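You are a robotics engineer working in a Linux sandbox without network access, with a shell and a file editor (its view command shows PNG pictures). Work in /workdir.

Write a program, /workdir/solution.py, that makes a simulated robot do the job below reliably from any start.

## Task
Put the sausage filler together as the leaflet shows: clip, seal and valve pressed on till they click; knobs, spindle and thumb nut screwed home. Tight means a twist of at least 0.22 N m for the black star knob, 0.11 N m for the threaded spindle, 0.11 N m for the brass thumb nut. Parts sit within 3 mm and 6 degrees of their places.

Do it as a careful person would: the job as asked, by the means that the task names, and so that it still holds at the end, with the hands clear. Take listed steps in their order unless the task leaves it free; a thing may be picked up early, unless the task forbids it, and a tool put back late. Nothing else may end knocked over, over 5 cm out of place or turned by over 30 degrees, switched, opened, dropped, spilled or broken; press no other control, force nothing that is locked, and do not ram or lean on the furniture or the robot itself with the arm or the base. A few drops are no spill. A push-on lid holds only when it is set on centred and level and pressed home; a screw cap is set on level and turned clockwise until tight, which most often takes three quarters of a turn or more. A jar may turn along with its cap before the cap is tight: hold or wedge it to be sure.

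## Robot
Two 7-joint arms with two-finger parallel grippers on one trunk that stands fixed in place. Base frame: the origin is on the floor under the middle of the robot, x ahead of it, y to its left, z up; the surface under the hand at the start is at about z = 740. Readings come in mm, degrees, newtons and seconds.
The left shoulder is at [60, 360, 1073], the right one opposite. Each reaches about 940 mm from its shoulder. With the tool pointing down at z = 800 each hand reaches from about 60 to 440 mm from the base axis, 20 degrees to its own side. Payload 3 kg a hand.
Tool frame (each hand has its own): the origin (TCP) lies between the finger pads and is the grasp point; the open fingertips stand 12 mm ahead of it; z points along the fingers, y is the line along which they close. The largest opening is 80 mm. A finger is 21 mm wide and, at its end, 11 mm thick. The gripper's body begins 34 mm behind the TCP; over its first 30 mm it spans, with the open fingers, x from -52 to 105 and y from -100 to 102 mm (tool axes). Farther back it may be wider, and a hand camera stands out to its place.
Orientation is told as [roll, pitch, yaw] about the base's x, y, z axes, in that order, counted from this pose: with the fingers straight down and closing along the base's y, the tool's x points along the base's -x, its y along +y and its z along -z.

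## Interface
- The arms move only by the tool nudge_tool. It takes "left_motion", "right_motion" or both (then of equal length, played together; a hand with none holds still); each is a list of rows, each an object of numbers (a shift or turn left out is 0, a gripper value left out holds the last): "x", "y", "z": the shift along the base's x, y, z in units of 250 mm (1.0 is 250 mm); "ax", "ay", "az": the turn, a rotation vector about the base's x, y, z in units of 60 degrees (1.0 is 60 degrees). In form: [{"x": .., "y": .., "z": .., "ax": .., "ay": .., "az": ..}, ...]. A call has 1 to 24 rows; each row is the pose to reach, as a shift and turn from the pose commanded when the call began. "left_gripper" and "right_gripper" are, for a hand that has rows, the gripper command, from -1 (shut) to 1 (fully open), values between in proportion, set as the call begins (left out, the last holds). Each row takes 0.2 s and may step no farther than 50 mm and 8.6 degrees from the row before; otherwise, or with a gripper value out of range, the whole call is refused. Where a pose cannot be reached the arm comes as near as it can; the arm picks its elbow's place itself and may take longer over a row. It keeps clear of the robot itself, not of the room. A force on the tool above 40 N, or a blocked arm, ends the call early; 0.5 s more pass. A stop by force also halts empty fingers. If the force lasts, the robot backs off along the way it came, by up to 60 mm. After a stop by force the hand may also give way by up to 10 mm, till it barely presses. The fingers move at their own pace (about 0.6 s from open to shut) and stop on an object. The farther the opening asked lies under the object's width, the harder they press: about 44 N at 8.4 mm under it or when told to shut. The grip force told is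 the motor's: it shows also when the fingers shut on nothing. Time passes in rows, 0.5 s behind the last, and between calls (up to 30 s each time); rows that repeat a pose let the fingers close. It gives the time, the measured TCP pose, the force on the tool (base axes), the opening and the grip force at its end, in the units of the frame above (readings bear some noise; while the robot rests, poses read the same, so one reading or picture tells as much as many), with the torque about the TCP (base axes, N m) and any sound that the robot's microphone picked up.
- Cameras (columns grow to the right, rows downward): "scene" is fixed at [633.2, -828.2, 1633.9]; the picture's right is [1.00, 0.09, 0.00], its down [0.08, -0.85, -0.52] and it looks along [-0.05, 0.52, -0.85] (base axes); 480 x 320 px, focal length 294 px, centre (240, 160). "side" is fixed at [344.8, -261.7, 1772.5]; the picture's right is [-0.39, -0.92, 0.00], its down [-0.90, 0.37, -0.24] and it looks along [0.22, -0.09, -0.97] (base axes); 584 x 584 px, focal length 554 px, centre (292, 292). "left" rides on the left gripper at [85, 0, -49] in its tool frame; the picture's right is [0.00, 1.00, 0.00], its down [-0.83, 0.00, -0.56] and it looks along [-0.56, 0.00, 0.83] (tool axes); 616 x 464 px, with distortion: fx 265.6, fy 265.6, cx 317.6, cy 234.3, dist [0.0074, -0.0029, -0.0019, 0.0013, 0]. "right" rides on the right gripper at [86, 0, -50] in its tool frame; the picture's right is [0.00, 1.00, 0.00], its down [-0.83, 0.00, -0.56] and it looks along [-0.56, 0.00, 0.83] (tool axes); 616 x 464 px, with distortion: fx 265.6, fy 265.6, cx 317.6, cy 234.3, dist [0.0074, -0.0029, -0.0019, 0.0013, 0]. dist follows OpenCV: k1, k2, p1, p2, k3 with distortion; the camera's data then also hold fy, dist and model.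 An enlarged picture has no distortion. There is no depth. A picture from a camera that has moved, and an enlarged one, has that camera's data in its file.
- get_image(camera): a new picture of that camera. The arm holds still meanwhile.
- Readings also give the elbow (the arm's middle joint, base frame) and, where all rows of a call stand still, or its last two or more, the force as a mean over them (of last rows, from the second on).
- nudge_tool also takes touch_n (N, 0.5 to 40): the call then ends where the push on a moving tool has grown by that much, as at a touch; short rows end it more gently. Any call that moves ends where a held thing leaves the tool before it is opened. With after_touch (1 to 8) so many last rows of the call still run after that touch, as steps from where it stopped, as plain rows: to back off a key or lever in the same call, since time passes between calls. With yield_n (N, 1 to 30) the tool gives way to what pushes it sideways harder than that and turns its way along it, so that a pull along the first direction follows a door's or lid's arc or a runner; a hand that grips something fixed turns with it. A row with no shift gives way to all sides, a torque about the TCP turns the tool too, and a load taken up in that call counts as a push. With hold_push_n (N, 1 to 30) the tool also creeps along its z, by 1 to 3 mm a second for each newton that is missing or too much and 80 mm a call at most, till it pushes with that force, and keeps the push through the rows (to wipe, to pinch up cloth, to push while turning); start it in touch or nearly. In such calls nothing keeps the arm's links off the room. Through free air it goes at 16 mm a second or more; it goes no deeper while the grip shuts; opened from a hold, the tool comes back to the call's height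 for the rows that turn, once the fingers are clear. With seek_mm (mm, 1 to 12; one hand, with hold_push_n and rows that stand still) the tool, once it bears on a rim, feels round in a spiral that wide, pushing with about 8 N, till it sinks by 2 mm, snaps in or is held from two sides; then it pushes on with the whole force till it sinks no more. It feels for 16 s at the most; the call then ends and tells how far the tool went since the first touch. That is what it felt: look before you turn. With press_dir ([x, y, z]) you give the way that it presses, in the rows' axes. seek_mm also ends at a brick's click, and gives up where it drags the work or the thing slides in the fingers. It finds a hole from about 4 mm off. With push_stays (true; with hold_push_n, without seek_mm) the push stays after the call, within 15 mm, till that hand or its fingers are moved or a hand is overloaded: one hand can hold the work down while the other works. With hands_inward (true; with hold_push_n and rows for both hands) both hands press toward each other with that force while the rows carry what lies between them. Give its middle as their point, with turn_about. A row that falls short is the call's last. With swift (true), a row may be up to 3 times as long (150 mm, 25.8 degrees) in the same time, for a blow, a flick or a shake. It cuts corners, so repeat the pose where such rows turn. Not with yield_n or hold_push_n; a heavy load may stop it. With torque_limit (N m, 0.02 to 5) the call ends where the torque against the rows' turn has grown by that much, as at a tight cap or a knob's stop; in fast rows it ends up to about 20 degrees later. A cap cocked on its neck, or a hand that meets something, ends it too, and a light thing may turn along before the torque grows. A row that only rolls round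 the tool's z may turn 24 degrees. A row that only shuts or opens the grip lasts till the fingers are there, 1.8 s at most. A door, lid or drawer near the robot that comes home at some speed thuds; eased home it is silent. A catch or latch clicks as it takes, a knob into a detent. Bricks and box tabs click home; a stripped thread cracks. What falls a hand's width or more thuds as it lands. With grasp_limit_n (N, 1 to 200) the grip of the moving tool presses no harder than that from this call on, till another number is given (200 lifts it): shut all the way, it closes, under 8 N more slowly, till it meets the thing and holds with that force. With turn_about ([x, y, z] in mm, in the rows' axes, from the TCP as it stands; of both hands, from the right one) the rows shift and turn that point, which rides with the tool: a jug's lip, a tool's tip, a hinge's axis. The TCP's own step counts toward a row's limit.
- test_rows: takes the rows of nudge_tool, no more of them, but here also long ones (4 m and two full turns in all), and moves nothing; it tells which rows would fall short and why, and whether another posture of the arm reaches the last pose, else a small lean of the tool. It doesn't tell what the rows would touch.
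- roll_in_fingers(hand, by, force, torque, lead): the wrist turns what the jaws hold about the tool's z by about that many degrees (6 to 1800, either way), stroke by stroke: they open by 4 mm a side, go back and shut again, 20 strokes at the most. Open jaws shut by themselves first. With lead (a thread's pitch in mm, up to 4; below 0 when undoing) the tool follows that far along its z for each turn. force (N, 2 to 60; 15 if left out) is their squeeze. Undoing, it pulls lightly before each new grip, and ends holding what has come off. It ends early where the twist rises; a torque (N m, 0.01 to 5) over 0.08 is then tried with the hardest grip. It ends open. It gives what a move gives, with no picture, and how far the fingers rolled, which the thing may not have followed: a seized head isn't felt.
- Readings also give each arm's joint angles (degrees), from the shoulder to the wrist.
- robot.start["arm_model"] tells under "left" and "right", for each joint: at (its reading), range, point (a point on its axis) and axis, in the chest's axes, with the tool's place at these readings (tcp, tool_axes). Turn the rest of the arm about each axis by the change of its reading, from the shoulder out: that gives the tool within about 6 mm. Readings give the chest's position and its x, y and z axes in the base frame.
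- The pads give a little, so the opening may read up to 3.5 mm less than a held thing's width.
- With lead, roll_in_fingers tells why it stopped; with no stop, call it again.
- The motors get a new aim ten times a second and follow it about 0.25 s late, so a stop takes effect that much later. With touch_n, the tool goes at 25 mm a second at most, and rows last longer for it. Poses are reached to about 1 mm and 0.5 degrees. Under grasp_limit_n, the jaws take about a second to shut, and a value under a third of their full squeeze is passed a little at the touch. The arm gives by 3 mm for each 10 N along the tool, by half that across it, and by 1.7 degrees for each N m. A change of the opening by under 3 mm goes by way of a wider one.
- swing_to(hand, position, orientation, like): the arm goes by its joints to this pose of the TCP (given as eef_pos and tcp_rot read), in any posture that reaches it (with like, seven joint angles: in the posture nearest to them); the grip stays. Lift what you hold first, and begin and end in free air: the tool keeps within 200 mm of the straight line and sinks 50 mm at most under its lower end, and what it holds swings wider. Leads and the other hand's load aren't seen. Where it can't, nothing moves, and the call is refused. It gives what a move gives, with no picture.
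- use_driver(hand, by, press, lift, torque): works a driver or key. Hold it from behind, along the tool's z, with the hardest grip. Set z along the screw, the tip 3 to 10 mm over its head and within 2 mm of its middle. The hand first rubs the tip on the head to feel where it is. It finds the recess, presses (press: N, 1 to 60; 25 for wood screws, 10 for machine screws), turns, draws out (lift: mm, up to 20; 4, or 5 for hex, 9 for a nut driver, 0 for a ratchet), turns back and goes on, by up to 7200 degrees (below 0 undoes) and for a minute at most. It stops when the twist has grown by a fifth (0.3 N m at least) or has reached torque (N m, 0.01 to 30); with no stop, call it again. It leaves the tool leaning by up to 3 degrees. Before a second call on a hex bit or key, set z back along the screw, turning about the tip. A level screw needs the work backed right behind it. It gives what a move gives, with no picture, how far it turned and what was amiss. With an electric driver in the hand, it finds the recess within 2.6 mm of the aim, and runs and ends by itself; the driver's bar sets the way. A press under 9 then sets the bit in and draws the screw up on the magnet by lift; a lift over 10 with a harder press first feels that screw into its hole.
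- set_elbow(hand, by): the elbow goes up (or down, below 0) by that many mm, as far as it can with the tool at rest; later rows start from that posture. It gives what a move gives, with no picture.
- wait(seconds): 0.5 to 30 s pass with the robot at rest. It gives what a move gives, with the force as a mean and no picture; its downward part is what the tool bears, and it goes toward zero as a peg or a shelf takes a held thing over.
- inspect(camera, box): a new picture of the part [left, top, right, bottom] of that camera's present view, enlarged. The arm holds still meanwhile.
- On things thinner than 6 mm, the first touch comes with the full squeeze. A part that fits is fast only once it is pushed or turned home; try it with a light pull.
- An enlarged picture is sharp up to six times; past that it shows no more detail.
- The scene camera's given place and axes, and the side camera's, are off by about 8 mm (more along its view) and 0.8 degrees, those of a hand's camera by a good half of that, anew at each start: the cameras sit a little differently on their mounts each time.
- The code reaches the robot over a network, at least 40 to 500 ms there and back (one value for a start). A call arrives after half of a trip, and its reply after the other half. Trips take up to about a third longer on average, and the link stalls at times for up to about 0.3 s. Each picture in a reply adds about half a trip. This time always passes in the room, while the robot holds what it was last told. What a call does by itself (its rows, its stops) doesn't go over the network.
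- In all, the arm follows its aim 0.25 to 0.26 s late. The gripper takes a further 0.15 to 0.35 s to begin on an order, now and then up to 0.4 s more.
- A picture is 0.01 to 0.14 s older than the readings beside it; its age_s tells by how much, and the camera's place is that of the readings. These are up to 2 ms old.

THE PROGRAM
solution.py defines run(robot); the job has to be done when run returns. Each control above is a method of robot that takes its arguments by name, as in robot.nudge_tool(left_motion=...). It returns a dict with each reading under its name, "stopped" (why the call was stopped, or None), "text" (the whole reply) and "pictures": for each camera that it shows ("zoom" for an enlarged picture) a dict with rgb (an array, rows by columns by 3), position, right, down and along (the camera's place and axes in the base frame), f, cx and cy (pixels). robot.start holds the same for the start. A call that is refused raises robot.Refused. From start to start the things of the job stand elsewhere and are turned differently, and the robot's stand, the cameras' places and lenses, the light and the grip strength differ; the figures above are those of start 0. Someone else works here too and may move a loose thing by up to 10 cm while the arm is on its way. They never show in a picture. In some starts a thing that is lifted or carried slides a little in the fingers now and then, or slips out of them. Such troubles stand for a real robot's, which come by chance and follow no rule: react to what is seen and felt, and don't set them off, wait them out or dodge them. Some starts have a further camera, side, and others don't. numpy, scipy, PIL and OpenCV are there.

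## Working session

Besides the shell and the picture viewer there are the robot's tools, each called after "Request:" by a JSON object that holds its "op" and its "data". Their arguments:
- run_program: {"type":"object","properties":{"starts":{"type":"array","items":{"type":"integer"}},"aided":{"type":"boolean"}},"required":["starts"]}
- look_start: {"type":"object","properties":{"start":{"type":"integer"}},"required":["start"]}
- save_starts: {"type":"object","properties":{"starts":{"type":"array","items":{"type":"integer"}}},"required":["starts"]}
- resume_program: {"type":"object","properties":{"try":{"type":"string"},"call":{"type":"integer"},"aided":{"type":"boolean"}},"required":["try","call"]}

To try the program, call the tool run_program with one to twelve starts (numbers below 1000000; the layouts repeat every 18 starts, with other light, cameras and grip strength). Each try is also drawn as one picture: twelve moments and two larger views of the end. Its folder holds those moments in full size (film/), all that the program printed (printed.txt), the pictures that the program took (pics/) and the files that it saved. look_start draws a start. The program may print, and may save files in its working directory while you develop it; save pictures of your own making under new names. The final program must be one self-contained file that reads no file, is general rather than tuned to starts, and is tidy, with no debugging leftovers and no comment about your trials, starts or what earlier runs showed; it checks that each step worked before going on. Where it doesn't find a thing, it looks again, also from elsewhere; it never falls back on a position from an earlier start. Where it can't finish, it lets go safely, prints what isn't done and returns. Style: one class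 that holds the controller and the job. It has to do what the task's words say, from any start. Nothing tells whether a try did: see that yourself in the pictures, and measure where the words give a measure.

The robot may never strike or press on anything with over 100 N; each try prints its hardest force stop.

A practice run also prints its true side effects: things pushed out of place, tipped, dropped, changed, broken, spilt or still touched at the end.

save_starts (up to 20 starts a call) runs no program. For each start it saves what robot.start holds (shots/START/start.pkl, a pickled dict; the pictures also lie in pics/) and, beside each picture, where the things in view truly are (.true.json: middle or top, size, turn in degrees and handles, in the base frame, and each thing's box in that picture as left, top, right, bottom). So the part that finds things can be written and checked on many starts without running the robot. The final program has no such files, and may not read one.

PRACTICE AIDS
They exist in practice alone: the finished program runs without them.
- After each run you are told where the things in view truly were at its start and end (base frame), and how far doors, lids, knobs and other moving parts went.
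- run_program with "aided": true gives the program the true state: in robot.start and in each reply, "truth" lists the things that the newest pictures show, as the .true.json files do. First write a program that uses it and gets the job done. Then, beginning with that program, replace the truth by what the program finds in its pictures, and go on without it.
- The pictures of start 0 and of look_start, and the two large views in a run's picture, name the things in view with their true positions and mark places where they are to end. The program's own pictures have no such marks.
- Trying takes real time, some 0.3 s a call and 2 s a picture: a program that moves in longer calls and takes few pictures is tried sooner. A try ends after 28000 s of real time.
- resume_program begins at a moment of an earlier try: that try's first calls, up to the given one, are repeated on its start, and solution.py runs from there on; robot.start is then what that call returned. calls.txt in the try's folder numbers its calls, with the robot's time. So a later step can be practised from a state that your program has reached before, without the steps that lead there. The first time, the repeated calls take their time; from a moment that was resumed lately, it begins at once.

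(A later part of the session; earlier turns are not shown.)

```bash
cd /workdir && ls && cp -r src src_v6 && wc -l src/*.py && cat src/g_job.py
```

```text
__pycache__
a.txt
b.txt
build.sh
cases.pkl
corr.pkl
data.py
dev.py
devlib.py
dims.py
dl.sh
dry.py
dump.py
e1.py
e10.py
e2.py
e3.py
e4.py
e5.py
e6.py
e7.py
e8.py
e9.py
ed.py
exp.py
feats.pkl
h.png
handov.py
job.py
last.sh
lay.py
lay0.pkl
lay1.pkl
lay10.pkl
lay11.pkl
lay12.pkl
lay13.pkl
lay14.pkl
lay15.pkl
lay16.pkl
lay17.pkl
lay2.pkl
lay3.pkl
lay4.pkl
lay5.pkl
lay6.pkl
lay7.pkl
lay8.pkl
lay9.pkl
lg.sh
lying.pkl
m.png
m1.png
m2.png
m3.png
m4.png
map.py
mk.py
mk2.py
mont.py
ov
p1.py
p2.py
p3.py
p4.py
pics
rep.py
runs
sec.sh
shots
sol_drop.py
sol_flip.py
sol_full.py
sol_prop.py
sol_shove.py
sol_survey.py
sol_topple.py
solution.py
sq.sh
src
src_v1
src_v2
src_v3
src_v4
src_v5
start0
t1.py
t10.py
t11.py
t12.py
t13.py
t14.py
t15.py
t16.py
t17.py
t18.py
t19.py
t2.py
t20.py
t21.py
t22.py
t23.py
t24.py
t25.py
t26.py
t27.py
t28.py
t29.py
t3.py
t4.py
t5.py
t6.py
t7.py
t8.py
t9.py
t_base.py
t_cal.py
t_cal2.py
t_grip.py
t_he.py
t_pad.py
t_rep.py
tl.sh
tune.py
vis.py
vw.py
   156 src/a_geometry.py
    67 src/b_shapes.py
   107 src/c_parts.py
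   211 src/d_vision.py
   238 src/e_finding.py
   189 src/f_planning.py
   566 src/g_job.py
   244 src/h_plans.py
   470 src/i_handling.py
  2248 total


# ------------------------------------------------------------------------------------------------ job

READING_NOISE = 0.5 * np.eye(3)  # the covariance of a reading of the tool's place


class FillerJob:
    """The controller and the job.  A step that goes wrong raises RuntimeError and is tried anew."""

    def __init__(self, robot):
        self.robot, self.now = robot, dict(robot.start)
        chest = shift(*self.now["chest position"])
        chest[:3, :3] = np.transpose(self.now["chest axes"])
        self.arms = {}
        for hand, side in (("left", -1), ("right", 1)):
            picture = self.now["pictures"][hand]
            arm = self.arm = self.arms[hand] = Record(
                hand=hand, side=side, shoulder=apply(chest, self.now["arm_model"][hand]["point"][0]),
                f=picture["f"], centre=np.array([picture["cx"], picture["cy"]]),
                size=np.array(np.shape(picture["rgb"])[1::-1]), doubt=READING_NOISE, calibrated=False)
            arm.tool = self.reading
            arm.mount = inv(arm.tool) @ camera_pose(picture)
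            arm.mount[:3, 3] = CAMERA
        self.table = 740.0                      # as the task tells, unless it is felt elsewhere
        self.top = None                         # the map's cells that are on the table
        self.strangers = np.zeros((0, 3))       # points on things that are not the job's
        self.at = {}                            # where the job's things are, apart from the one in the hand
        self.holder = {}                        # what each part sits in or on, if not the table
        self.held = None                        # the part in the hand, and the tool's pose in its frame
        self.lost = set()                       # parts that must be looked for before the work goes on
        self.reserved = np.zeros((0, 3))        # points of the room that the filler is going to need
        self.watching = False                   # whether the left hand is out to look on from the side
        self.clicked = False                    # whether a click was heard since the last push began
        self.tries = 1                          # how often the present step has been begun
        self.done = []

    # ------------------------------------------------------------------------------------------ moving

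    @property
    def reading(self):
        T = shift(*self.now[self.arm.hand + "_eef_pos"])
        T[:3, :3] = Rotation.from_euler("xyz", self.now[self.arm.hand + "_tcp_rot"], degrees=True).as_matrix()
        return T @ DOWN

    @property
    def tool(self):
        return self.arm.tool

    @property
    def width(self):
        return self.now[self.arm.hand + "_width"]

    @property
    def force(self):
        return np.array(self.now[self.arm.hand + "_contact_force"])

    @contextmanager
    def acting(self, hand):
        """Lets that hand act for a while; the other holds still with whatever it has."""
        arm, held = self.arm, self.held
        self.arm, self.held = self.arms[hand], None
        try:
            yield
        finally:
            self.arm, self.held = arm, held

    def call(self, control, **arguments):
        try:
            reply = getattr(self.robot, control)(**arguments)
        except self.robot.Refused as refusal:
            raise RuntimeError(f"{control} was refused: {refusal}") from None
        self.now.update(reply)
        self.clicked |= "snap" in reply["text"] or "heard: click" in reply["text"]
        return reply

    def track(self, aim, doubt):
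        """Weighs the noisy reading of the tool's pose against where it was sent, with that covariance added."""
        miss, turn, doubt = (self.reading - aim)[:3, 3], turn_of(self.reading @ inv(aim)), self.arm.doubt + doubt
        if miss @ inv(doubt + READING_NOISE) @ miss > 21:
            doubt = doubt + 25 * np.eye(3)
        gain = doubt @ inv(doubt + READING_NOISE)
        tool = pose(turn=turn * (1 if norm(turn) > 0.75 else np.trace(gain) / 3)) @ aim
        tool[:3, 3] = aim[:3, 3] + gain @ miss
        self.arm.tool, self.arm.doubt = tool, doubt - gain @ doubt

    def rows(self, poses):
        back, rows, last = inv(self.tool), [], np.zeros(3)
        for T in poses:
            turn = turn_of(T @ back)
            last = turn * (1 - 360 / norm(turn)) if norm(turn - last) > 200 else turn
            numbers = np.r_[(T - self.tool)[:3, 3] / 250, last / 60]
            rows.append(dict(zip(("x", "y", "z", "ax", "ay", "az"), map(float, numbers))))
        return {self.arm.hand + "_motion": rows}

    def follow(self, poses, opening=None, **options):
        """Plays the poses in one call, and tells whether a touch or a twist ended it."""
        if opening is not None:
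            options[self.arm.hand + "_gripper"] = float(np.clip(opening / 40 - 1, -1, 1))
        reading, force, way = self.reading, self.force, (poses[-1] - self.tool)[:3, 3]
        stopped = self.call("nudge_tool", **self.rows(poses), **options)["stopped"] or ""
        surprise = (self.reading - reading)[:3, 3] - (0 if stopped else way)
        if norm(surprise) < 0.25 and angle_between(self.reading, reading) < 1:
            self.arm.tool = self.reading @ inv(reading) @ self.tool  # the noise is the same: nothing new is told
        else:
            slips = (0.14, norm(way) / 200, angle_between(poses[-1], self.tool) / 150,
                     0.3 * max(0, norm(self.force - force) - 2.5))
            self.track(poses[-1], np.sum(np.square(slips)) * np.eye(3) + bool(stopped) * np.outer(way, way))
        if self.held and ("left the tool" in stopped or self.width < 0.4 * self.held.width):
            name, self.at[self.held.name], self.held = self.held.name, self.load, None
            self.lost.add(name)
            raise RuntimeError(f"the {name} slipped out of the fingers")
        if "limit" in stopped or "blocked" in stopped:
            raise RuntimeError("the hand met something")
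        return bool(stopped)

    def move(self, target, step=20, far=False, **options):
        for _ in range(6):
            path = crossing(self.arm, self.tool, target, step) if far else route(self.tool, target, step)
            stopped = self.follow(path[:24], **options)
            if stopped or len(path) <= 24:
                break
        return stopped

    def settle(self, target):
        """Goes to a pose, and again until the readings agree with it."""
        for _ in range(4):
            if gap(self.tool, target) < 0.35 and angle_between(self.tool, target) < 0.25:
                break
            self.move(target, step=8)
        if gap(self.tool, target) > 4.5 or angle_between(self.tool, target) > 2:
            raise RuntimeError("the arm falls short")

    def set_jaws(self, opening, **options):
        self.follow([self.tool] * 2, opening, **options)
        for _ in range(4):
            if abs(self.width - opening) < 2 or (not opening and self.now[self.arm.hand + "_finger_force"] > 8):
                break
            self.follow([self.tool])

    def rise(self, height):
        self.move(raised(self.tool, height), step=12)

    def travel(self, target, opening=None, glance=False):
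        """Goes up, across and down, high enough for the hand and its load to pass over everything."""
        start, boxes, points = self.tool, self.boxes(), self.points()
        height = max(start[2, 3], target[2, 3], self.table + (0 if self.held else 195))
        for height in np.arange(height, height + 300, 15):
            ends = [within_reach(self.arm, raised(T, height - T[2, 3])) for T in (start, target)]
            if all(min(clearance(self.arm, T, boxes, points)) > 22 for T in crossing(self.arm, *ends, 25)):
                break
        if gap(start, ends[0]) > 4:
            self.move(ends[0])
        self.move(ends[1], step=28 if self.held else 36, far=True, opening=opening)
        if glance:
            self.glance()
        if gap(self.tool, target) > 4:
            self.move(target, step=14)

    def reaches(self, stops):
        """Asks the robot whether the arm can take these poses one after the other."""
        poses, last = [], self.tool
        for T in stops:
            poses += crossing(self.arm, last, T, 300)[12::13] + [T]
            last = T
        text = self.call("test_rows", **self.rows(poses))["text"]
        return "fall short" not in text

    def park(self):
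        """Takes the hand out to its own side, and unwinds the shoulder if that has come near its ends."""
        hand, place = self.arm.hand, self.arm.shoulder + (190, -340 * self.arm.side, 60)
        tool = tool_pose(place, bearing(place - self.arm.shoulder) + 30 * self.arm.side)
        self.travel(tool, None if self.held else 80)
        if abs(self.now[hand + "_joint angles"][0]) > 80:
            with suppress(RuntimeError):
                self.call("swing_to", hand=hand, position=self.now[hand + "_eef_pos"],
                          orientation=self.now[hand + "_tcp_rot"], like=[0, 0, 0, 130, 0, 70, 0])
            self.track(tool, 9 * np.eye(3))

    def use(self, hand):
        """Goes on with that hand, once the other is out of its way."""
        if self.arm.hand != hand:
            self.park()
            self.arm = self.arms[hand]

    # ------------------------------------------------------------------------------------ what is where

    @property
    def load(self):
        return self.tool @ inv(self.held.grip)

    def family(self, name):
        """A thing and all that it carries."""
        return [name] + [n for child, holder in self.holder.items() if holder == name for n in self.family(child)]

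    def bodies(self, names):
        return [(PARTS[name].shape, self.at[name]) for name in names]

    def occluders(self, skip):
        """All bodies but the skipped ones, the one in the hand included."""
        held = [(PARTS[self.held.name].shape, self.load)] if self.held else []
        return self.bodies(name for name in self.at if name not in skip) + held

    def gripper(self, hand):
        return hand_bodies(self.arms[hand].tool, self.now[hand + "_width"])

    def cloud(self, name):
        return apply(self.at[name], PARTS[name].shape.cloud)

    def points(self, skip=()):
        return np.vstack([self.strangers] + [self.cloud(name) for name in self.at if name not in skip])

    def boxes(self):
        if not self.held:
            return hand_boxes(80)
        return hand_boxes(self.width, apply(inv(self.held.grip), PARTS[self.held.name].shape.cloud))

    def loose(self):
        return [name for name in STEPS if name in self.at and name not in self.holder]

    def fallen(self, name):
        return bool(PARTS[name].waists) and tilt_of(self.at[name]) > 30

    def seat_of(self, name):
        return self.at[PARTS[name].parent] @ PARTS[name].seat

    def displace(self, name, motion):
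        for member in self.family(name):
            self.at[member] = motion @ self.at[member]

    def whole(self, names):
        """The shape of several things as one, in the frame of the first."""
        if len(names) == 1:
            return PARTS[names[0]].shape
        return solid(*[(apply(inv(self.at[names[0]]) @ T, shape.vertices), shape.faces)
                       for shape, T in self.bodies(names)])

    # ----------------------------------------------------------------------------------------- looking

    def look(self, point=None, size=0):
        """A view of the hand's camera: all of it, or size mm round a point."""
        arm, camera, corner, extent = self.arm, self.tool @ self.arm.mount, np.zeros(2), self.arm.size
        if point is not None:
            seen = apply(inv(camera), point)
            extent = arm.size * np.clip(size * arm.f / max(seen[2], 20) / arm.size[1], 0.17, 1)
            corner = np.clip(to_pixels(arm, seen) - extent / 2, 0, arm.size - extent)
        reply = self.call("inspect", camera=arm.hand, box=[int(v) for v in (*corner, *corner + extent)])
        return make_view(reply["pictures"]["zoom"], camera, self.gripper("left") + self.gripper("right"))

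    def look_at(self, name, T):
        points = apply(T, PARTS[name].shape.cloud)
        return self.look((points.min(0) + points.max(0)) / 2, 1.05 * norm(np.ptp(points, axis=0)) + 25)

    def viewpoint(self, point, distance, elevation, winding, lean=0):
        """A free pose whose camera looks at the point from about that far and that steeply."""
        yaw = bearing(point - self.arm.shoulder) + 45 * self.arm.side + winding
        tool = tool_pose((0, 0, 0), yaw, lean)
        camera = point + apply(spin(yaw) @ pitch(elevation), (-distance, 0, 0))
        tool = shift(*camera - (tool @ self.arm.mount)[:3, 3]) @ tool
        boxes, points = self.boxes(), self.points()
        for _ in range(30):
            tool = within_reach(self.arm, tool)
            if min(*clearance(self.arm, tool, boxes, points), *headroom(tool, self.table)) > 28:
                break
            tool = raised(tool, 12)
        return tool

    def overview(self, places, height=450, winding=-120):
        """Wide views from above the given places."""
        views = []
        for x, y in places:
            self.travel(self.viewpoint(np.array([x, y, self.table]), height, 90, winding, 24), 80)
            views.append(self.look())
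        return views

    def identify(self, name, views, allowed):
        """The places where the views may show a thing that is on the table, likeliest first."""
        spec = PARTS[name]
        patches = [(colour, shape, spec.rest) for colour, shape in spec.colours]
        if self.holder.get("valve") == name == "block":
            patches.append(("blue", SHAPES["valve"], IN_BLOCK["valve"]))
        shape, found = self.whole(self.family(name)), []
        swing = 180 if tilt_of(spec.rest) > 10 else spec.repeat / 2
< truncated lines 421-456 >
...f.travel(self.viewpoint(place, 170 + size / 2, 55, winding + 25 * max(0, self.tries - 2) % 75), 80)
            views.append(self.look(place + size / 4 * UP, size + 60))
        found = locate_fallen(views, name, place, self.table, others)
        if there := found.quality > 0.4 and found.score > 0.8 * size and has_colour(views, name, found.pose, others):
            self.at[name] = found.pose
        return there

    def find_again(self, name, views):
        """Looks closer at whatever in the wide views is like a lost part or is new, and at where the part was."""
        spec, others = PARTS[name], [other for other in self.at if other != name]
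        was, last = self.at[name], self.cloud(name).mean(0)[:2]
        if self.find(name, views) and self.examine(name, self.cloud(name).mean(0)):
            return True
        self.at[name] = was
        new = strangers(views, self.bodies(others), self.table, self.top)
        new = new[norm(new[:, None, :2] - self.strangers[:, :2], axis=2).min(1, initial=99) > 20]
        taken = ground_of(self.bodies(set(others) - {"base"}))
        taken[cells_of(self.strangers[norm(self.strangers[:, :2] - last, axis=1) > 90])] = 1
        patches = [(colour, shape, spec.rest) for colour, shape in spec.colours]
        seen = sightings(views, patches, self.table, self.top & (cv2.dilate(taken, disc(2)) == 0), 3)
        places = [apply(T @ spec.rest, spec.shape.cloud.mean(0))[:2] for score, T in seen if score > 0.45]
        places += clusters(new, norm(np.ptp(spec.shape.cloud, axis=0)) / 2.5, 3)
        places.sort(key=lambda place: norm(place - last))
        places.insert(sum(norm(place - last) < 130 for place in places), last)
        return any(self.examine(name, place) for place in places)

    def search_table(self, name):
        """Looks for a thing round where it was, if that is known, then all over the table from two sides."""
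        tours = [([(x, y) for y in (-700, -480, -260, -40, 180)], 420, winding)
                 for x, winding in ((480, -100), (700, -60))]
        if name in self.lost:
            tours.insert(0, (self.at[name][:2, 3] + [(-50, -90), (-50, 90), (40, 0)], 330, -100))
        find = self.find_again if name in self.lost and name in STEPS else self.find
        if not any(find(name, self.overview(*tour)) for tour in tours):
            raise RuntimeError(f"the {name} is not to be seen")

    def calibrate(self, name):
        """Finds how the camera sits on the hand, and where a thing is, from views all round that thing."""
        points, mount, views = self.cloud(name), self.arm.mount, []
        middle, size = (points.min(0) + points.max(0)) / 2, min(230, norm(np.ptp(points, axis=0)) + 100)
        for winding, lean, elevation in ((-125, 0, 62), (-45, 0, 62), (45, 25, 75), (130, 25, 85), (130, -10, 55)):
            self.travel(self.viewpoint(middle, 270, elevation, winding * self.arm.side, lean), 80)
            views.append(self.look(middle, size))
        for attempt in range(4):
            found = align_camera(views, self.whole(self.family(name)), self.at[name])
            self.displace(name, found.pose @ inv(self.at[name]))
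            mount, views = mount @ found.camera, [seen_from(view, view.pose @ found.camera) for view in views]
            if attempt and found.quality > 0.48:
                self.arm.mount, self.arm.calibrated = mount, True
                return
        self.lost.add(name)
        raise RuntimeError(f"the views of the {name} do not agree")

    def feel_table(self):
        """Checks the table's height with a light touch of the fingertips where it is bare."""
        place = self.free_spots(35, self.at["base"][:3, 3] - (200, 200, 0))[0]
        tool = tool_pose(place, bearing(place - self.arm.shoulder))
        self.travel(raised(tool, 60), 40)
        self.move(raised(tool, 24), step=5, touch_n=6)
        touched = self.move(raised(tool, 2), step=1, touch_n=3)
        height = self.tool[2, 3] - 12
        self.rise(40)
        if touched and 2.2 < abs(height - self.table) < 12:
            for name in self.at:
                self.at[name] = raised(self.at[name], height - self.table)
            self.table = height

    def survey(self):
        """Finds the table, the job's things and whatever else stands there."""
        self.at, self.holder, self.lost = {}, {}, set()
        views, mount = self.overview([(590, y) for y in (-640, -440, -240, -40, 160)]), self.arm.mount
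        self.top = table_top(views, self.table)
        if not self.find("base", views):
            self.search_table("base")
        self.strangers = strangers(views, self.bodies(["base"]), self.table, self.top)
        if self.tries > 1:
            self.feel_table()
        self.calibrate("base")
        views = [seen_from(view, view.pose @ inv(mount) @ self.arm.mount) for view in views]
        self.top = table_top(views, self.table)
        self.at["block"] = np.eye(4)
        for name, seat in IN_BLOCK.items():
            self.at[name], self.holder[name] = seat, "block"
        for name in ("block", "barrel", "piston", "seal", "bridge", "nozzle", "crank", "clip", "nut",
                     "knob 1", "knob 2"):
            if not self.find(name, views):
                self.search_table(name)
        self.strangers = strangers(views, self.bodies(self.at), self.table, self.top)

    def glance(self):
        """Checks that the things in sight are still where they were, and looks closer at those in doubt."""
        def missing(name, view):
            family = self.family(name)
            found = fit([view], self.bodies(family), self.at[name], (2, 2, 0, 0, 0, 1), (4, 3, 2),
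                        self.occluders(family))
            return found.count > 20 and found.quality < 0.33

        view = self.look()
        for name in [n for n in self.at if n not in self.holder]:
            if (in_sight([view], self.cloud(name).mean(0)) and gap(self.at[name], view.pose) < 450
                    and missing(name, view) and missing(name, self.look_at(name, self.at[name]))):
                self.lost.add(name)
        if self.lost:
            raise RuntimeError("not in sight where it was: " + ", ".join(self.lost))

    def measure(self, name, reach=8, closely=False):
        """Takes the pose of a standing part from close by.  The turn of a marked part is taken only closely."""
        spec, T = PARTS[name], self.at[name]
        views = [self.look_at(name, T)] + ([self.look(apply(T, spec.mark), 55)] if closely else [])
        swing = 15 if closely else 12 if tilt_of(T) > 10 or spec.repeat and spec.mark is None else 0
        found = locate(views, spec.shape, T, reach, swing, self.occluders([name]))
        if found.quality < 0.42:
            self.lost.add("block" if self.holder.get(name) == "block" else name)
            raise RuntimeError(f"the {name} is not where it was")
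        seated = closely and name in self.holder
        self.displace(name, about(T[:3, 3], yaw_of(found.pose @ inv(T))) if seated else found.pose @ inv(T))

    def study(self, name):
        """Measures a part from the side on which the mark that tells its turn is best seen."""
        middle, mark = self.cloud(name).mean(0), apply(self.at[name], PARTS[name].mark)
        views = [self.viewpoint((middle + mark) / 2, 200, 62, winding) for winding in range(-130, 131, 26)]
        self.travel(min(views, key=lambda T: norm(((T @ self.arm.mount)[:3, 3] - mark) * (1, 1, 0.5))
                        + angle_between(T, self.tool) / 30), 80)
        self.measure(name, closely=True)

    # ---------------------------------------------------------------------------- measuring for a fit

    def post_observer(self, name, T):
        """Sets the left hand where its camera has the best side view of a part at T and of its seat."""
        shape, seat, others = PARTS[name].shape, self.seat_of(name), self.bodies(n for n in self.at if n != name)
        point, gripper = apply((T + seat) / 2, shape.cloud.mean(0)), self.gripper("right")
        joints = [self.tool[:3, 3], *wrist_of(self.arm, self.tool), self.now["right_elbow"], self.arm.shoulder]
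        right = np.vstack([np.linspace(a, b, 4) for a, b in zip(joints, joints[1:])])

        def merit(tool):
            arm, distance = self.arm, norm((tool @ self.arm.mount)[:3, 3] - point)
            view = Record(f=arm.f, centre=arm.centre, size=arm.size, pose=tool @ arm.mount, gripper=gripper)
            sight = sum(outline(view, [(shape, U)], others, 2 * arm.f / distance)[2].sum() for U in (T, seat))
            left = np.vstack([tool[:3, 3], np.linspace(wrist_of(arm, tool)[0], arm.shoulder + 150 * UP, 5)])
            apart = norm(left[:, None] - right, axis=2).min()
            return (np.log(sight + 1) - distance / 1000 - 0.6 * (tool[2, 3] - point[2]) / distance
                    - strain(arm, tool) / 20 - max(0, 290 - apart) / 100)

        with self.acting("left"):
            tools = [max((self.viewpoint(point, distance, elevation, winding, elevation - 50)
                          for distance in (320, 400) for elevation in (17, 27)), key=merit)
                     for winding in range(-45, 121, 15)]
            for tool in sorted(tools, key=merit, reverse=True):
                if self.reaches([raised(tool, 60), tool]):
                    self.watching = True
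                    self.travel(tool, 80)
                    return

    def dismiss_observer(self):
        if self.watching:
            with self.acting("left"):
                self.park()
            self.watching = False

    def observe(self, name, T):
        """Side views of a part at T by the left hand's camera, which is lined up with the filler; maybe none."""
        if not self.watching:
            self.post_observer(name, T)
        if not self.watching:
            return []
        filler = [other for other in self.family("base") if other != name]
        base, others = self.at["base"], self.occluders(filler)
        with self.acting("left"):
            views = [self.look_at(name, T), self.look(apply(base, (0, 0, 95)), 280)]
        camera, left = views[0].pose, self.arms["left"]
        poses = [shift(*depth * camera[:3, 2]) @ base for depth in (-14, -7, 0, 7, 14)]
        shifts = lattice(span(-13, 13, 1.3), span(-13, 13, 1.3), [0]) @ camera[:3, :3].T
        camera = base @ inv(search(views[1:], self.whole(filler), poses, shifts, 1.3, others)[0]) @ camera
        for reaches in ((4, 3, 2), (2, 1.2, 1)):
            found = fit([seen_from(view, camera) for view in views], self.bodies(filler), base, (0,) * 6, reaches,
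                        others, (3, 3, 6, 0.3, 0.3, 0.3))
            camera = camera @ found.camera
        if found.quality > 0.55 and not left.calibrated:
            left.mount = left.mount @ shift(*(inv(left.tool @ left.mount) @ camera)[:3, 3] / 2)
        return [seen_from(view, camera) for view in views if found.quality > 0.4]

    def check_filler(self, views, skip=None):
        """Takes the filler's pose anew from these views."""
        filler = [name for name in self.family("base") if name != skip]
        found = fit(views, self.bodies(filler), self.at["base"], (1.5, 1.5, 0, 0, 0, 0.6), (5, 3, 2, 1.2, 1),
                    self.occluders(filler))
        if found.quality < 0.33:
            self.lost.add("base")
            raise RuntimeError("the filler is not where it was")
        self.displace("base", found.motion)

    def check_posts(self):
        """Takes the filler's pose from the tips of its posts, with the bridge held where it hides neither."""
        start, base = self.tool, self.at["base"]
        self.settle(within_reach(self.arm, shift(*45 * base[:3, 1] + 75 * UP) @ start))
        views = [self.look(apply(base, (side * POST, 0, 140)), 55) for side in SIDES]
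        found = fit(views, self.bodies(["base"]), base, (1, 2, 0, 0, 0, 2), (4, 3, 2, 1.2, 1), self.occluders(["base"]))
        self.settle(start)
        if found.quality > 0.4:
            self.displace("base", found.motion)

    def check_load(self, views):
        """Measures how the part sits in the fingers.  One view alone tells only a large slide."""
        spec, tool, load = PARTS[self.held.name], self.tool, self.load
        turns, lead = (span(-18, 18, 6), 0.06) if self.held.name == "barrel" else ([0], 0.12)
        poses = [tool @ pitch(a) @ inv(tool) @ load @ spin(b) for a in span(-36, 36, 4.5) for b in turns]
        shifts = lattice(span(-12, 12, 1.5), [0], span(-6, 15, 1.5)) @ tool[:3, :3].T
        slack = (3, 0.8, 3, 0.7, 4, 2.5) if len(views) > 1 else (1.5, 0.5, 0.15, 0.5, 1.5, 1)
        found = refit(views, spec.shape, load, poses, shifts, tool, slack, self.bodies(self.at), lead)
        if found.quality > 0.4:
            self.held.grip = inv(found.pose) @ tool

    def gauge(self):
        """Measures the part in the hand against the filler, from the hand itself and from the side."""
        name, parent = self.held.name, PARTS[self.held.name].parent
        own = [self.look_at(name, self.load), self.look(self.seat_of(name)[:3, 3], 220)]
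        self.check_filler(own)
        if name == "bridge":
            self.check_posts()
        side = self.observe(name, self.load)
        if parent != "base":
            family = self.family(parent)
            found = fit(own + side, self.bodies(family), self.at[parent], (0.6, 0.6, 0, 0, 0, 3), (2, 1.2, 1),
                        self.occluders(family))
            self.displace(parent, found.motion)
        self.check_load(own[:1] + side[:1])

    def inspect_seat(self, name, least=0.4):
        """Measures a part that is in or above its seat, and gives how far along its way in it is from home."""
        spec = PARTS[name]
        own = [self.look_at(name, self.at[name]), self.look(self.cloud(name).mean(0), 240)]
        self.check_filler(own, name)
        views, others = own[:1] + self.observe(name, self.at[name])[:1], self.occluders([name])
        seat, expected, sag = self.seat_of(name), self.at[name] @ pitch(spec.sags[0]), max(spec.sags)
        swing = spec.repeat / 2 if spec.thread else 12 if spec.repeat == 360 else 0
        start = seat @ spin(yaw_of(inv(seat) @ expected))
        poses = [start @ shift(z=z) @ spin(a) @ pitch(b)
                 for z, a, b in lattice(range(0, spec.entry + 6, 6), span(-swing, swing, 6), spec.sags)]
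        slack = (0.7, 0.7, 2.5, 0.3 + sag / 3, 0.5 + sag / 2, 5 if spec.repeat else 0)
        shifts = np.outer(span(-3, 3, 1.5), seat[:3, 2])
        found = refit(views, spec.shape, expected, poses, shifts, expected, slack, others)
        if found.quality < least:
            self.lost.add(name)
            raise RuntimeError(f"the {name} is not to be seen in its place")
        seen = inv(seat) @ found.pose
        place = seen[:3, 3] * (not spec.thread, not spec.thread, seen[2, 3] > 1.5)
        self.at[name] = seat @ shift(*place) @ spin(yaw_of(seen))
        return seen[2, 3]
```

```bash
cd /workdir && cat src/i_handling.py
```

```text
    # ---------------------------------------------------------------------------------------- handling

    def take_hold(self, name, T, grip):
        """Comes down on a thing that is at T and shuts the fingers on it."""
        grasp = T @ grip.pose
        touched = self.move(hover(T, grip, 22), step=8, touch_n=8)
        if not touched:
            self.settle(hover(T, grip, 22))
            touched = self.move(grasp, step=4, touch_n=6)
        if not touched:
            self.settle(grasp)
            self.set_jaws(0, grasp_limit_n=200)
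            if abs(self.width - grip.width) < 3:
                return
            self.set_jaws(grip.opening)
        self.lost.add("block" if self.holder.get(name) == "block" else name)
        raise RuntimeError(f"the fingers do not get the {name} as they should")

    def hold(self, name, grip, rest):
        """Notes that a part is now in the hand; rest is how it is to lie if it must be put away."""
        miss = apply(inv(self.at.pop(name) @ grip.pose), self.tool[:3, 3])
        self.held = Record(name=name, grip=grip.pose @ shift(*miss * (1, 0, 1)), rest=rest, width=grip.width,
                           release=grip.release, seats=grip.seats, turning=grip.turning)

    def pick(self, name, grip):
        if not self.arm.calibrated:
            self.calibrate(name)
        before = self.at[name]
        self.travel(hover(before, grip, 55), grip.opening, glance=True)
        self.measure(name)
        T = self.at[name]
        if gap(before, T) > 4 and np.isinf(self.pick_cost(name, T, grip, self.points([name]))):
            raise RuntimeError(f"the {name} needs another grip")
        self.take_hold(name, T, grip)
        self.hold(name, grip, T if grip.turning else PARTS[name].rest)
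        if self.holder.pop(name, None):
            self.move(shift(*42 * T[:3, 2]) @ self.tool, step=4)
        else:
            self.move(raised(self.tool, 32), step=8)
        self.check_load([self.look_at(name, self.load)])

    def take_over(self, take):
        """The right hand takes the part that the left holds out, and the left draws back."""
        name, T, headlong = self.held.name, self.load, Record(**{**vars(take), "turning": True})
        try:
            with self.acting("right"):
                self.travel(hover(T, headlong, 150), take.opening)
                self.move(hover(T, headlong, 55), touch_n=8)
                view = self.look_at(name, T)
            self.check_load([self.look_at(name, T), view])
            T = self.load
            with self.acting("right"):
                self.take_hold(name, T, headlong)
        except RuntimeError:
            self.back_out("right")
            raise
        self.let_go()
        self.arm = self.arms["right"]
        self.hold(name, take, PARTS[name].rest)
        self.back_out("left")
        self.park()

    def back_out(self, hand):
        """Draws that empty hand back along its fingers, and parks it."""
        with self.acting(hand):
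            self.move(self.tool @ shift(z=-130), step=10)
            self.park()

    def hand_over(self, name, takes):
        """Turns a fallen part by passing it from the left hand to the right, and tells whether it could."""
        points = self.points([name])
        with self.acting("left"):
            ways = [(cost + self.pick_cost(name, self.at[name], way[0], points), *way)
                    for cost, *way in self.handovers(name, takes)[:400]]
        for _, give, take, T in sorted((way for way in ways if np.isfinite(way[0])), key=lambda way: way[0])[:20]:
            self.use("left")
            grasp = self.at[name] @ give.pose
            with self.acting("right"):
                possible = self.reaches([T @ take.pose @ shift(z=-150), T @ take.pose])
            if possible and self.reaches([grasp, raised(grasp, 60), T @ give.pose, T @ give.pose @ shift(z=-130)]):
                self.pick(name, give)
                self.travel(T @ self.held.grip)
                self.take_over(take)
                return True
        self.use("right")
        return False

    def let_go(self):
        held, self.at[self.held.name], self.held = self.held, self.load, None
        self.set_jaws(held.release)

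    def set_down(self, T):
        """Lowers the part in the hand on to the table at that pose, and leaves it."""
        name, turned = self.held.name, self.held.turning
        self.travel(raised(T @ self.held.grip, 25))
        self.check_load([self.look_at(name, self.load)])
        if lean_of(T @ self.held.grip) > 60 or headroom(T @ self.held.grip, self.table)[1] < 2:
            T = raised(self.load, self.table - apply(self.load, PARTS[name].shape.cloud)[:, 2].min())
        if not self.move(raised(T @ self.held.grip, 10), step=4, touch_n=8):
            self.move(raised(T @ self.held.grip, -10), step=2, touch_n=5)
        self.let_go()
        self.at[name] = T
        self.rise(55)
        if not turned:
            self.measure(name)
        elif not self.examine(name, self.cloud(name).mean(0)):
            self.lost.add(name)
            raise RuntimeError(f"the {name} did not stay where it was set down")

    def set_aside(self, name, wanted=None):
        """Moves a part to a free place, or a neighbour that leaves no room for the hand; tells whether it could."""
        neighbours = [other for other in self.loose() if other != name and gap(self.at[other], self.at[name]) < 190]
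        neighbours.sort(key=lambda other: gap(self.at[other], self.at[name]))
        for other, hand in itertools.product([name] * (name in self.loose()) + neighbours, ("right", "left")):
            cleared = [name] + (neighbours[:neighbours.index(other) + 1] if other != name else [])
            usual = [grip for grip in PARTS[other].grips if grip.seats and not grip.handicap]
            with self.acting(hand):
                if other != name and (self.picks(name, self.points([name]))
                                      or not self.picks(name, self.points(cleared))):
                    continue
                plans = self.plan_aside(other, wanted if wanted and other == name else usual)
            for grip, T in plans:
                self.use(hand)
                grasp = self.at[other] @ grip.pose
                if self.reaches([grasp, raised(grasp, 60), T @ grip.pose]):
                    self.pick(other, grip)
                    self.set_down(T)
                    self.use("right")
                    return True
        return name in self.loose() and any(self.shove(name, hand) for hand in ("right", "left"))

    def shove(self, name, hand):
        """Pushes a part that can't be gripped along with that hand's fingertips, and tells whether it could."""
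        with self.acting(hand):
            strokes = self.shoves(name)
        for _, start, end, motion in strokes[:8]:
            self.use(hand)
            if self.reaches([raised(start, 60), start, end]):
                self.travel(raised(start, 60), 0)
                self.settle(raised(start, 45))
                if not self.move(start, step=4, touch_n=4):
                    self.move(end, step=5, touch_n=6)
                    self.displace(name, motion)
                self.rise(65)
                self.use("right")
                self.lost.add(name)
                self.recover()
                return True
        return False

    def pivot_base(self, side, path):
        """Lifts one end of the base a little by its post and swings it round the feet of the other end."""
        grip = self.post_grip(path, side, self.points(self.family("base")))
        if grip is None:
            raise RuntimeError("there is no room to take the base by its post")
        self.travel(raised(path[0] @ grip.pose, 60), grip.opening, glance=True)
        self.check_filler([self.look(apply(path[0], (0, 0, 70)), 260)])
        path = pivoting(self.at["base"], side, wrap(yaw_of(path[-1]) - yaw_of(path[0])), 5.5)
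        self.take_hold("base", path[0], grip)
        hold = inv(path[0]) @ self.tool
        try:
            self.follow([raised(B @ hold, 8) for B in path[:1] + path + path[-1:]] + [raised(path[-1] @ hold, 2)])
        finally:
            base = self.tool @ inv(hold)
            self.displace("base", shift(*base[:2, 3], path[0][2, 3]) @ spin(yaw_of(base)) @ inv(self.at["base"]))
            self.set_jaws(grip.opening)
            self.rise(65)
        self.measure("base", reach=22)

    def make_room(self):
        """Walks the base, and sets parts aside, until the filler can be built."""
        stations, stuck = [], set()
        for _ in range(20):
            pivots, blockers, self.reserved = self.plan_base(stations, set(self.loose()) - stuck)
            if blockers:
                name = min(blockers, key=lambda n: (not self.picks(n, self.points([n])), gap(self.at[n], self.tool)))
                if not self.set_aside(name):
                    stuck.add(name)
            elif pivots:
                stations.append(self.at["base"])
                self.pivot_base(*pivots[0])
            else:
                return
        raise RuntimeError("the base does not get to a place with enough room")

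    # ---------------------------------------------------------------------------------------- fitting

    def fetch(self, name):
        """Takes a part by a grip with which it can be seated."""
        for _ in range(7):
            if PARTS[name].mark is not None and not PARTS[name].thread and not self.fallen(name):
                self.study(name)
            seatings = sorted(self.seatings(name), key=lambda entry: entry[0])
            if not seatings:
                raise RuntimeError(f"there is no room to seat the {name}")
            points, start, wanted = self.points([name]), self.at[name], [grip for _, grip, _ in seatings]
            if self.fallen(name):
                if not self.ways_up(name, self.picks(name, points)) and self.hand_over(name, wanted):
                    return
                seatings = []
            options = [(cost + self.pick_cost(name, start, grip, points), grip, turn) for cost, grip, turn in seatings]
            for cost, grip, turn in sorted(options, key=lambda entry: entry[0])[:6]:
                grasp, end = start @ grip.pose, self.seat_of(name) @ spin(turn) @ shift(z=PARTS[name].entry) @ grip.pose
                if np.isfinite(cost) and self.reaches([grasp, raised(grasp, 55), end]):
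                    self.pick(name, grip)
                    return
            if not self.set_aside(name, wanted):
                raise RuntimeError(f"there is no way to take the {name}")
        raise RuntimeError(f"the {name} does not come to lie so that it can be taken")

    def aim(self, turn, depth, offset=(0, 0)):
        """The tool's pose that has the part in the hand that far out of its seat."""
        return self.seat_of(self.held.name) @ shift(*offset, depth) @ spin(turn) @ self.held.grip

    def line_up(self, depth):
        """Holds the part that far before its seat, as measured there, and gives the turn at which it goes in."""
        name, turn = self.held.name, None
        for _ in range(4):
            last, (turn, cost) = turn, self.best_turn(name, self.held.grip, self.held.release - 5, self.points(), {})
            if np.isinf(cost):
                self.held.seats = False
                raise RuntimeError(f"the {name} has slid too far in the fingers")
            target = self.aim(turn, depth)
            if last is not None and gap(self.tool, target) < 4 and angle_between(self.tool, target) < 4:
                break
            if gap(self.tool, target) > 30 or angle_between(self.tool, target) > 30:
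                self.dismiss_observer()
                self.travel(raised(target, 25))
            self.settle(target)
            self.gauge()
        return turn

    def push_home(self):
        """Pushes the part in the hand gently into its seat and tells whether it got there; if not, backs off."""
        spec, way = PARTS[self.held.name], -self.seat_of(self.held.name)[:3, 2]

        def short():
            return (self.seat_of(self.held.name) - self.load)[:3, 3] @ way - spec.stop

        def push(force):
            self.move(shift(*way * (short() + 3 + force / 2)) @ self.tool, step=0.6 + force / 40, touch_n=force)

        self.clicked = False
        for force in (3, 4, 6, 9):
            push(force)
            if self.clicked or short() < spec.play / 2 or (force > 3 and short() + spec.stop > spec.entry - 0.8):
                break
        for force in (spec.press, 1.5 * spec.press) if spec.press and short() < 7 else ():
            if not self.clicked:
                push(force)
        if (self.clicked and spec.clicks or short() < spec.play) and (not spec.thread or self.start_thread()):
            return True
        self.move(shift(*-way * (spec.entry + 4 - spec.stop - short())) @ self.tool, step=3, touch_n=20)
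        return False

    def insert(self, name):
        """Brings the part in the hand into its seat, feeling round where it was measured; gives its pose there."""
        spec = PARTS[name]
        wiggles = spec.wiggle * np.array((0, 1, -1, 2, -2) if spec.wiggle else (0,))
        for radius, count in ((0, 1), (0, len(wiggles)), (1.1, 6), (2.2, 8)):
            turn = self.line_up(spec.entry + (7 if not self.watching else 4))
            for angle, wiggle in zip(np.arange(count) * 360 / count, itertools.cycle(wiggles[:3 if radius else 5])):
                offset = apply(spin(angle), (radius, 0, 0))[:2]
                self.settle(self.aim(turn + wiggle, spec.entry + 4, offset))
                if self.push_home():
                    return self.seat_of(name) @ spin(turn + wiggle)
        self.held.seats = False
        raise RuntimeError(f"the {name} does not go in")

    def press_seal(self):
        """Presses the seal, which has dropped into the barrel, down with both fingertips until it clicks."""
        tools = [self.at["piston"] @ shift(z=15 + 12) @ spin(angle) @ DOWN for angle in ALL_ROUND]
        points = self.points(["barrel", "piston", "seal"])
        tool = min(tools, key=lambda T: burden(self.arm, [T], hand_boxes(43), points, self.table, (0, 3))
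                   + norm(turn_of(T @ inv(self.tool))) / 60)
        if gap(self.tool, tool) > 70:
            self.travel(raised(tool, 55))
        self.move(raised(tool, 55), far=True, opening=43)
        self.settle(raised(tool, 22))
        for force in (6, 20):
            if not self.clicked:
                self.move(raised(tool, -9), step=1.5, touch_n=force)
        if not self.clicked and self.tool[2, 3] - tool[2, 3] > 1.2:
            self.at["seal"] = raised(self.seat_of("seal"), self.tool[2, 3] - tool[2, 3])
            raise RuntimeError("the seal does not click")

    def stroke(self, angle, lead=0, **options):
        """Rolls the upright tool clockwise, following a thread of that pitch."""
        start, count = self.tool, int(abs(angle) / 23.5) + 1
        return self.follow([raised(about(start[:3, 3], -a) @ start, -lead * a / 360)
                            for a in np.arange(1, count + 1) * angle / count], **options)

    def screw(self, name):
        """Runs a threaded part that stands in its seat down, stroke by stroke, and tightens it."""
        spec, grip, centre = PARTS[name].thread, PARTS[name].grips[0], self.at[name][:2, 3]
        home = self.seat_of(name)[2, 3] + grip.pose[2, 3]

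        def wound():
            return self.now[self.arm.hand + "_joint angles"][6]

        def straighten():
            upright = tool_pose((*centre, max(self.tool[2, 3], home - 1)), yaw_of(self.tool @ DOWN))
            if gap(upright, self.tool) > 0.8 or lean_of(self.tool) > 0.8:
                self.move(upright)

        for _ in range(16):
            if wound() < 80:
                self.set_jaws(0, grasp_limit_n=12)
                if abs(self.width - grip.width) > 4:
                    self.set_jaws(grip.release)
                    self.lost.add(name)
                    raise RuntimeError(f"the {name} is not between the fingers")
                if self.stroke(100 - wound(), spec.lead, torque_limit=spec.limit) and self.tool[2, 3] - home < 3:
                    break
            self.set_jaws(grip.release)
            self.stroke(-60 * ((200 + wound()) // 60))
            straighten()
        self.follow([self.tool], grasp_limit_n=200)
        for attempt in range(8):
            torque = max(1.7 * spec.tight - 0.04 * attempt, spec.tight + 0.07)  # less if the fingers slide
            reply = self.call("roll_in_fingers", hand=self.arm.hand, by=240, torque=torque)
            self.track(self.tool, 9 * np.eye(3))
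            if "rose to the torque" in reply["text"]:
                return
            straighten()
        raise RuntimeError(f"the {name} does not get tight")

    def start_thread(self):
        """Turns the part in the hand into its thread as far as the arm can, and tries it with a light pull."""
        start, centre, lead = self.tool, self.load[:3, 3], PARTS[self.held.name].thread.lead
        boxes, points, path = hand_boxes(self.held.release), self.points(), []
        for angle in range(0, 162, 7):
            tool = raised(about(centre, -angle) @ start, -0.5 - lead * angle / 360)
            if path and np.isinf(burden(self.arm, [tool], boxes, points, self.table, (2, 5))):
                break
            path.append(tool)
        self.follow(path, torque_limit=0.3)
        return self.move(raised(self.tool, 7), step=0.5, touch_n=3)

    def regrip(self, name):
        """Sets the open fingers round a threaded part that stands in its seat, straight from above."""
        points = self.points([name])
        upright = [grip for grip in PARTS[name].grips if grip.seats and lean_of(grip.pose) < 1]
        grip = min(upright, key=lambda grip: self.pick_cost(name, self.at[name], grip, points))
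        self.travel(raised(self.at[name] @ grip.pose, 50), grip.opening)
        self.inspect_seat(name)
        self.take_hold(name, self.at[name], grip)

    def mount(self, name):
        """One step of the leaflet, taken up wherever an earlier go at it left off."""
        spec, seated = PARTS[name], self.holder.get(name) == PARTS[name].parent
        if self.held and (self.held.name != name or not self.held.seats):
            self.put_away()
        self.use("right")
        if seated and spec.thread:
            self.regrip(name)
        elif not (seated and name == "seal" and gap(self.at[name], self.seat_of(name)) < 21):
            if not self.held:
                if name in ("barrel", "nozzle", "clip") and not seated:
                    self.make_room()
                self.fetch(name)
            place = self.insert(name)
            aslant = spec.thread and (lean_of(self.tool) > 3 or norm((self.load - self.tool)[:2, 3]) > 1.5)
            if aslant or not spec.thread:
                self.let_go()
            self.held, self.at[name], self.holder[name] = None, raised(place, spec.stop), spec.parent
            if aslant:
                self.rise(50)
                self.regrip(name)
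        if spec.thread:
            self.screw(name)
            self.set_jaws(spec.grips[0].release)
        if name == "seal":
            self.rise(20)
            self.press_seal()
        self.rise(60)
        if spec.clicks and self.clicked:
            self.at[name] = self.seat_of(name) @ spin(yaw_of(inv(self.seat_of(name)) @ self.at[name]))
        elif self.inspect_seat(name) > {"nozzle": 1.2, "crank": 3.5}.get(name, 2.5):
            raise RuntimeError(f"the {name} does not sit in its place")
        self.dismiss_observer()
        if spec.mark is not None:
            self.study(name)

    # ---------------------------------------------------------------------------------------- the whole

    def put_away(self):
        """Leaves the part in the hand on a free place of the table."""
        name, load = self.held.name, self.load
        rest = rested(PARTS[name].shape, spin(yaw_of(load @ inv(self.held.rest))) @ self.held.rest)
        radius = norm(apply(rest, PARTS[name].shape.cloud)[:, :2], axis=1).max()
        boxes, points = hand_boxes(self.held.release), self.points()
        for spot in self.free_spots(radius, load[:3, 3]):
            for angle in (0, 45, -45, 90, -90):
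                T = shift(*spot) @ spin(angle) @ rest
                if np.isfinite(burden(self.arm, [T @ self.held.grip], boxes, points, self.table - 7, (3, 4))):
                    self.set_down(T)
                    return
        raise RuntimeError(f"there is no free place for the {name}")

    def in_seat(self, name):
        """Looks whether a part that was last near its seat is in it."""
        spec, last = PARTS[name], self.at[name]
        if name not in STEPS[:len(self.done) + 1] or gap(last, self.seat_of(name)) > 70:
            return False
        self.at[name] = self.seat_of(name) @ shift(z=spec.stop) @ spin(yaw_of(inv(self.seat_of(name)) @ last))
        self.travel(self.viewpoint(self.cloud(name).mean(0), 220, 62, -45), 80)
        try:
            self.inspect_seat(name, least=0.57)
        except RuntimeError:
            self.at[name] = last
            return False
        finally:
            self.dismiss_observer()
        self.holder[name] = spec.parent
        return True

    def recover(self):
        """Gets the hand clear, and looks for whatever is not where it was thought to be."""
        height = np.clip(self.table + 330 - self.tool[2, 3], 0, 50)
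        self.move(within_reach(self.arm, raised(self.tool, height)), step=6, touch_n=15)
        self.dismiss_observer()
        if self.lost and self.held:
            self.put_away()
        for name in sorted(self.lost):
            self.use("right")
            if not self.in_seat(name):
                self.holder.pop(name, None)
                self.search_table(name)
            self.lost.discard(name)

    def attempt(self, step, *arguments):
        began = self.now["time"]
        for self.tries in itertools.count(1):
            try:
                if self.tries > 1:
                    self.recover()
                return step(*arguments)
            except (RuntimeError, ValueError, LookupError) as trouble:
                if self.tries >= (10 if self.now["time"] - began < 1800 else 3):
                    raise
                print(f"Trying again, since {trouble}.")

    def withdraw(self):
        if self.held:
            self.put_away()
        self.dismiss_observer()
        self.park()

    def run(self):
        try:
            self.arm = self.arms["left"]
            self.attempt(self.use, "right")
            self.attempt(self.survey)
            for name in STEPS:
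                self.attempt(self.mount, name)
                self.done.append(name)
            print("The filler is put together.")
        except Exception as trouble:
            print(f"Giving up, since {trouble}. Not done:", ", ".join(STEPS[len(self.done):]))
        try:
            self.lost.clear()
            self.attempt(self.withdraw)
        except Exception as trouble:
            print(f"The hand is not clear, since {trouble}.")


def run(robot):
    FillerJob(robot).run()
```

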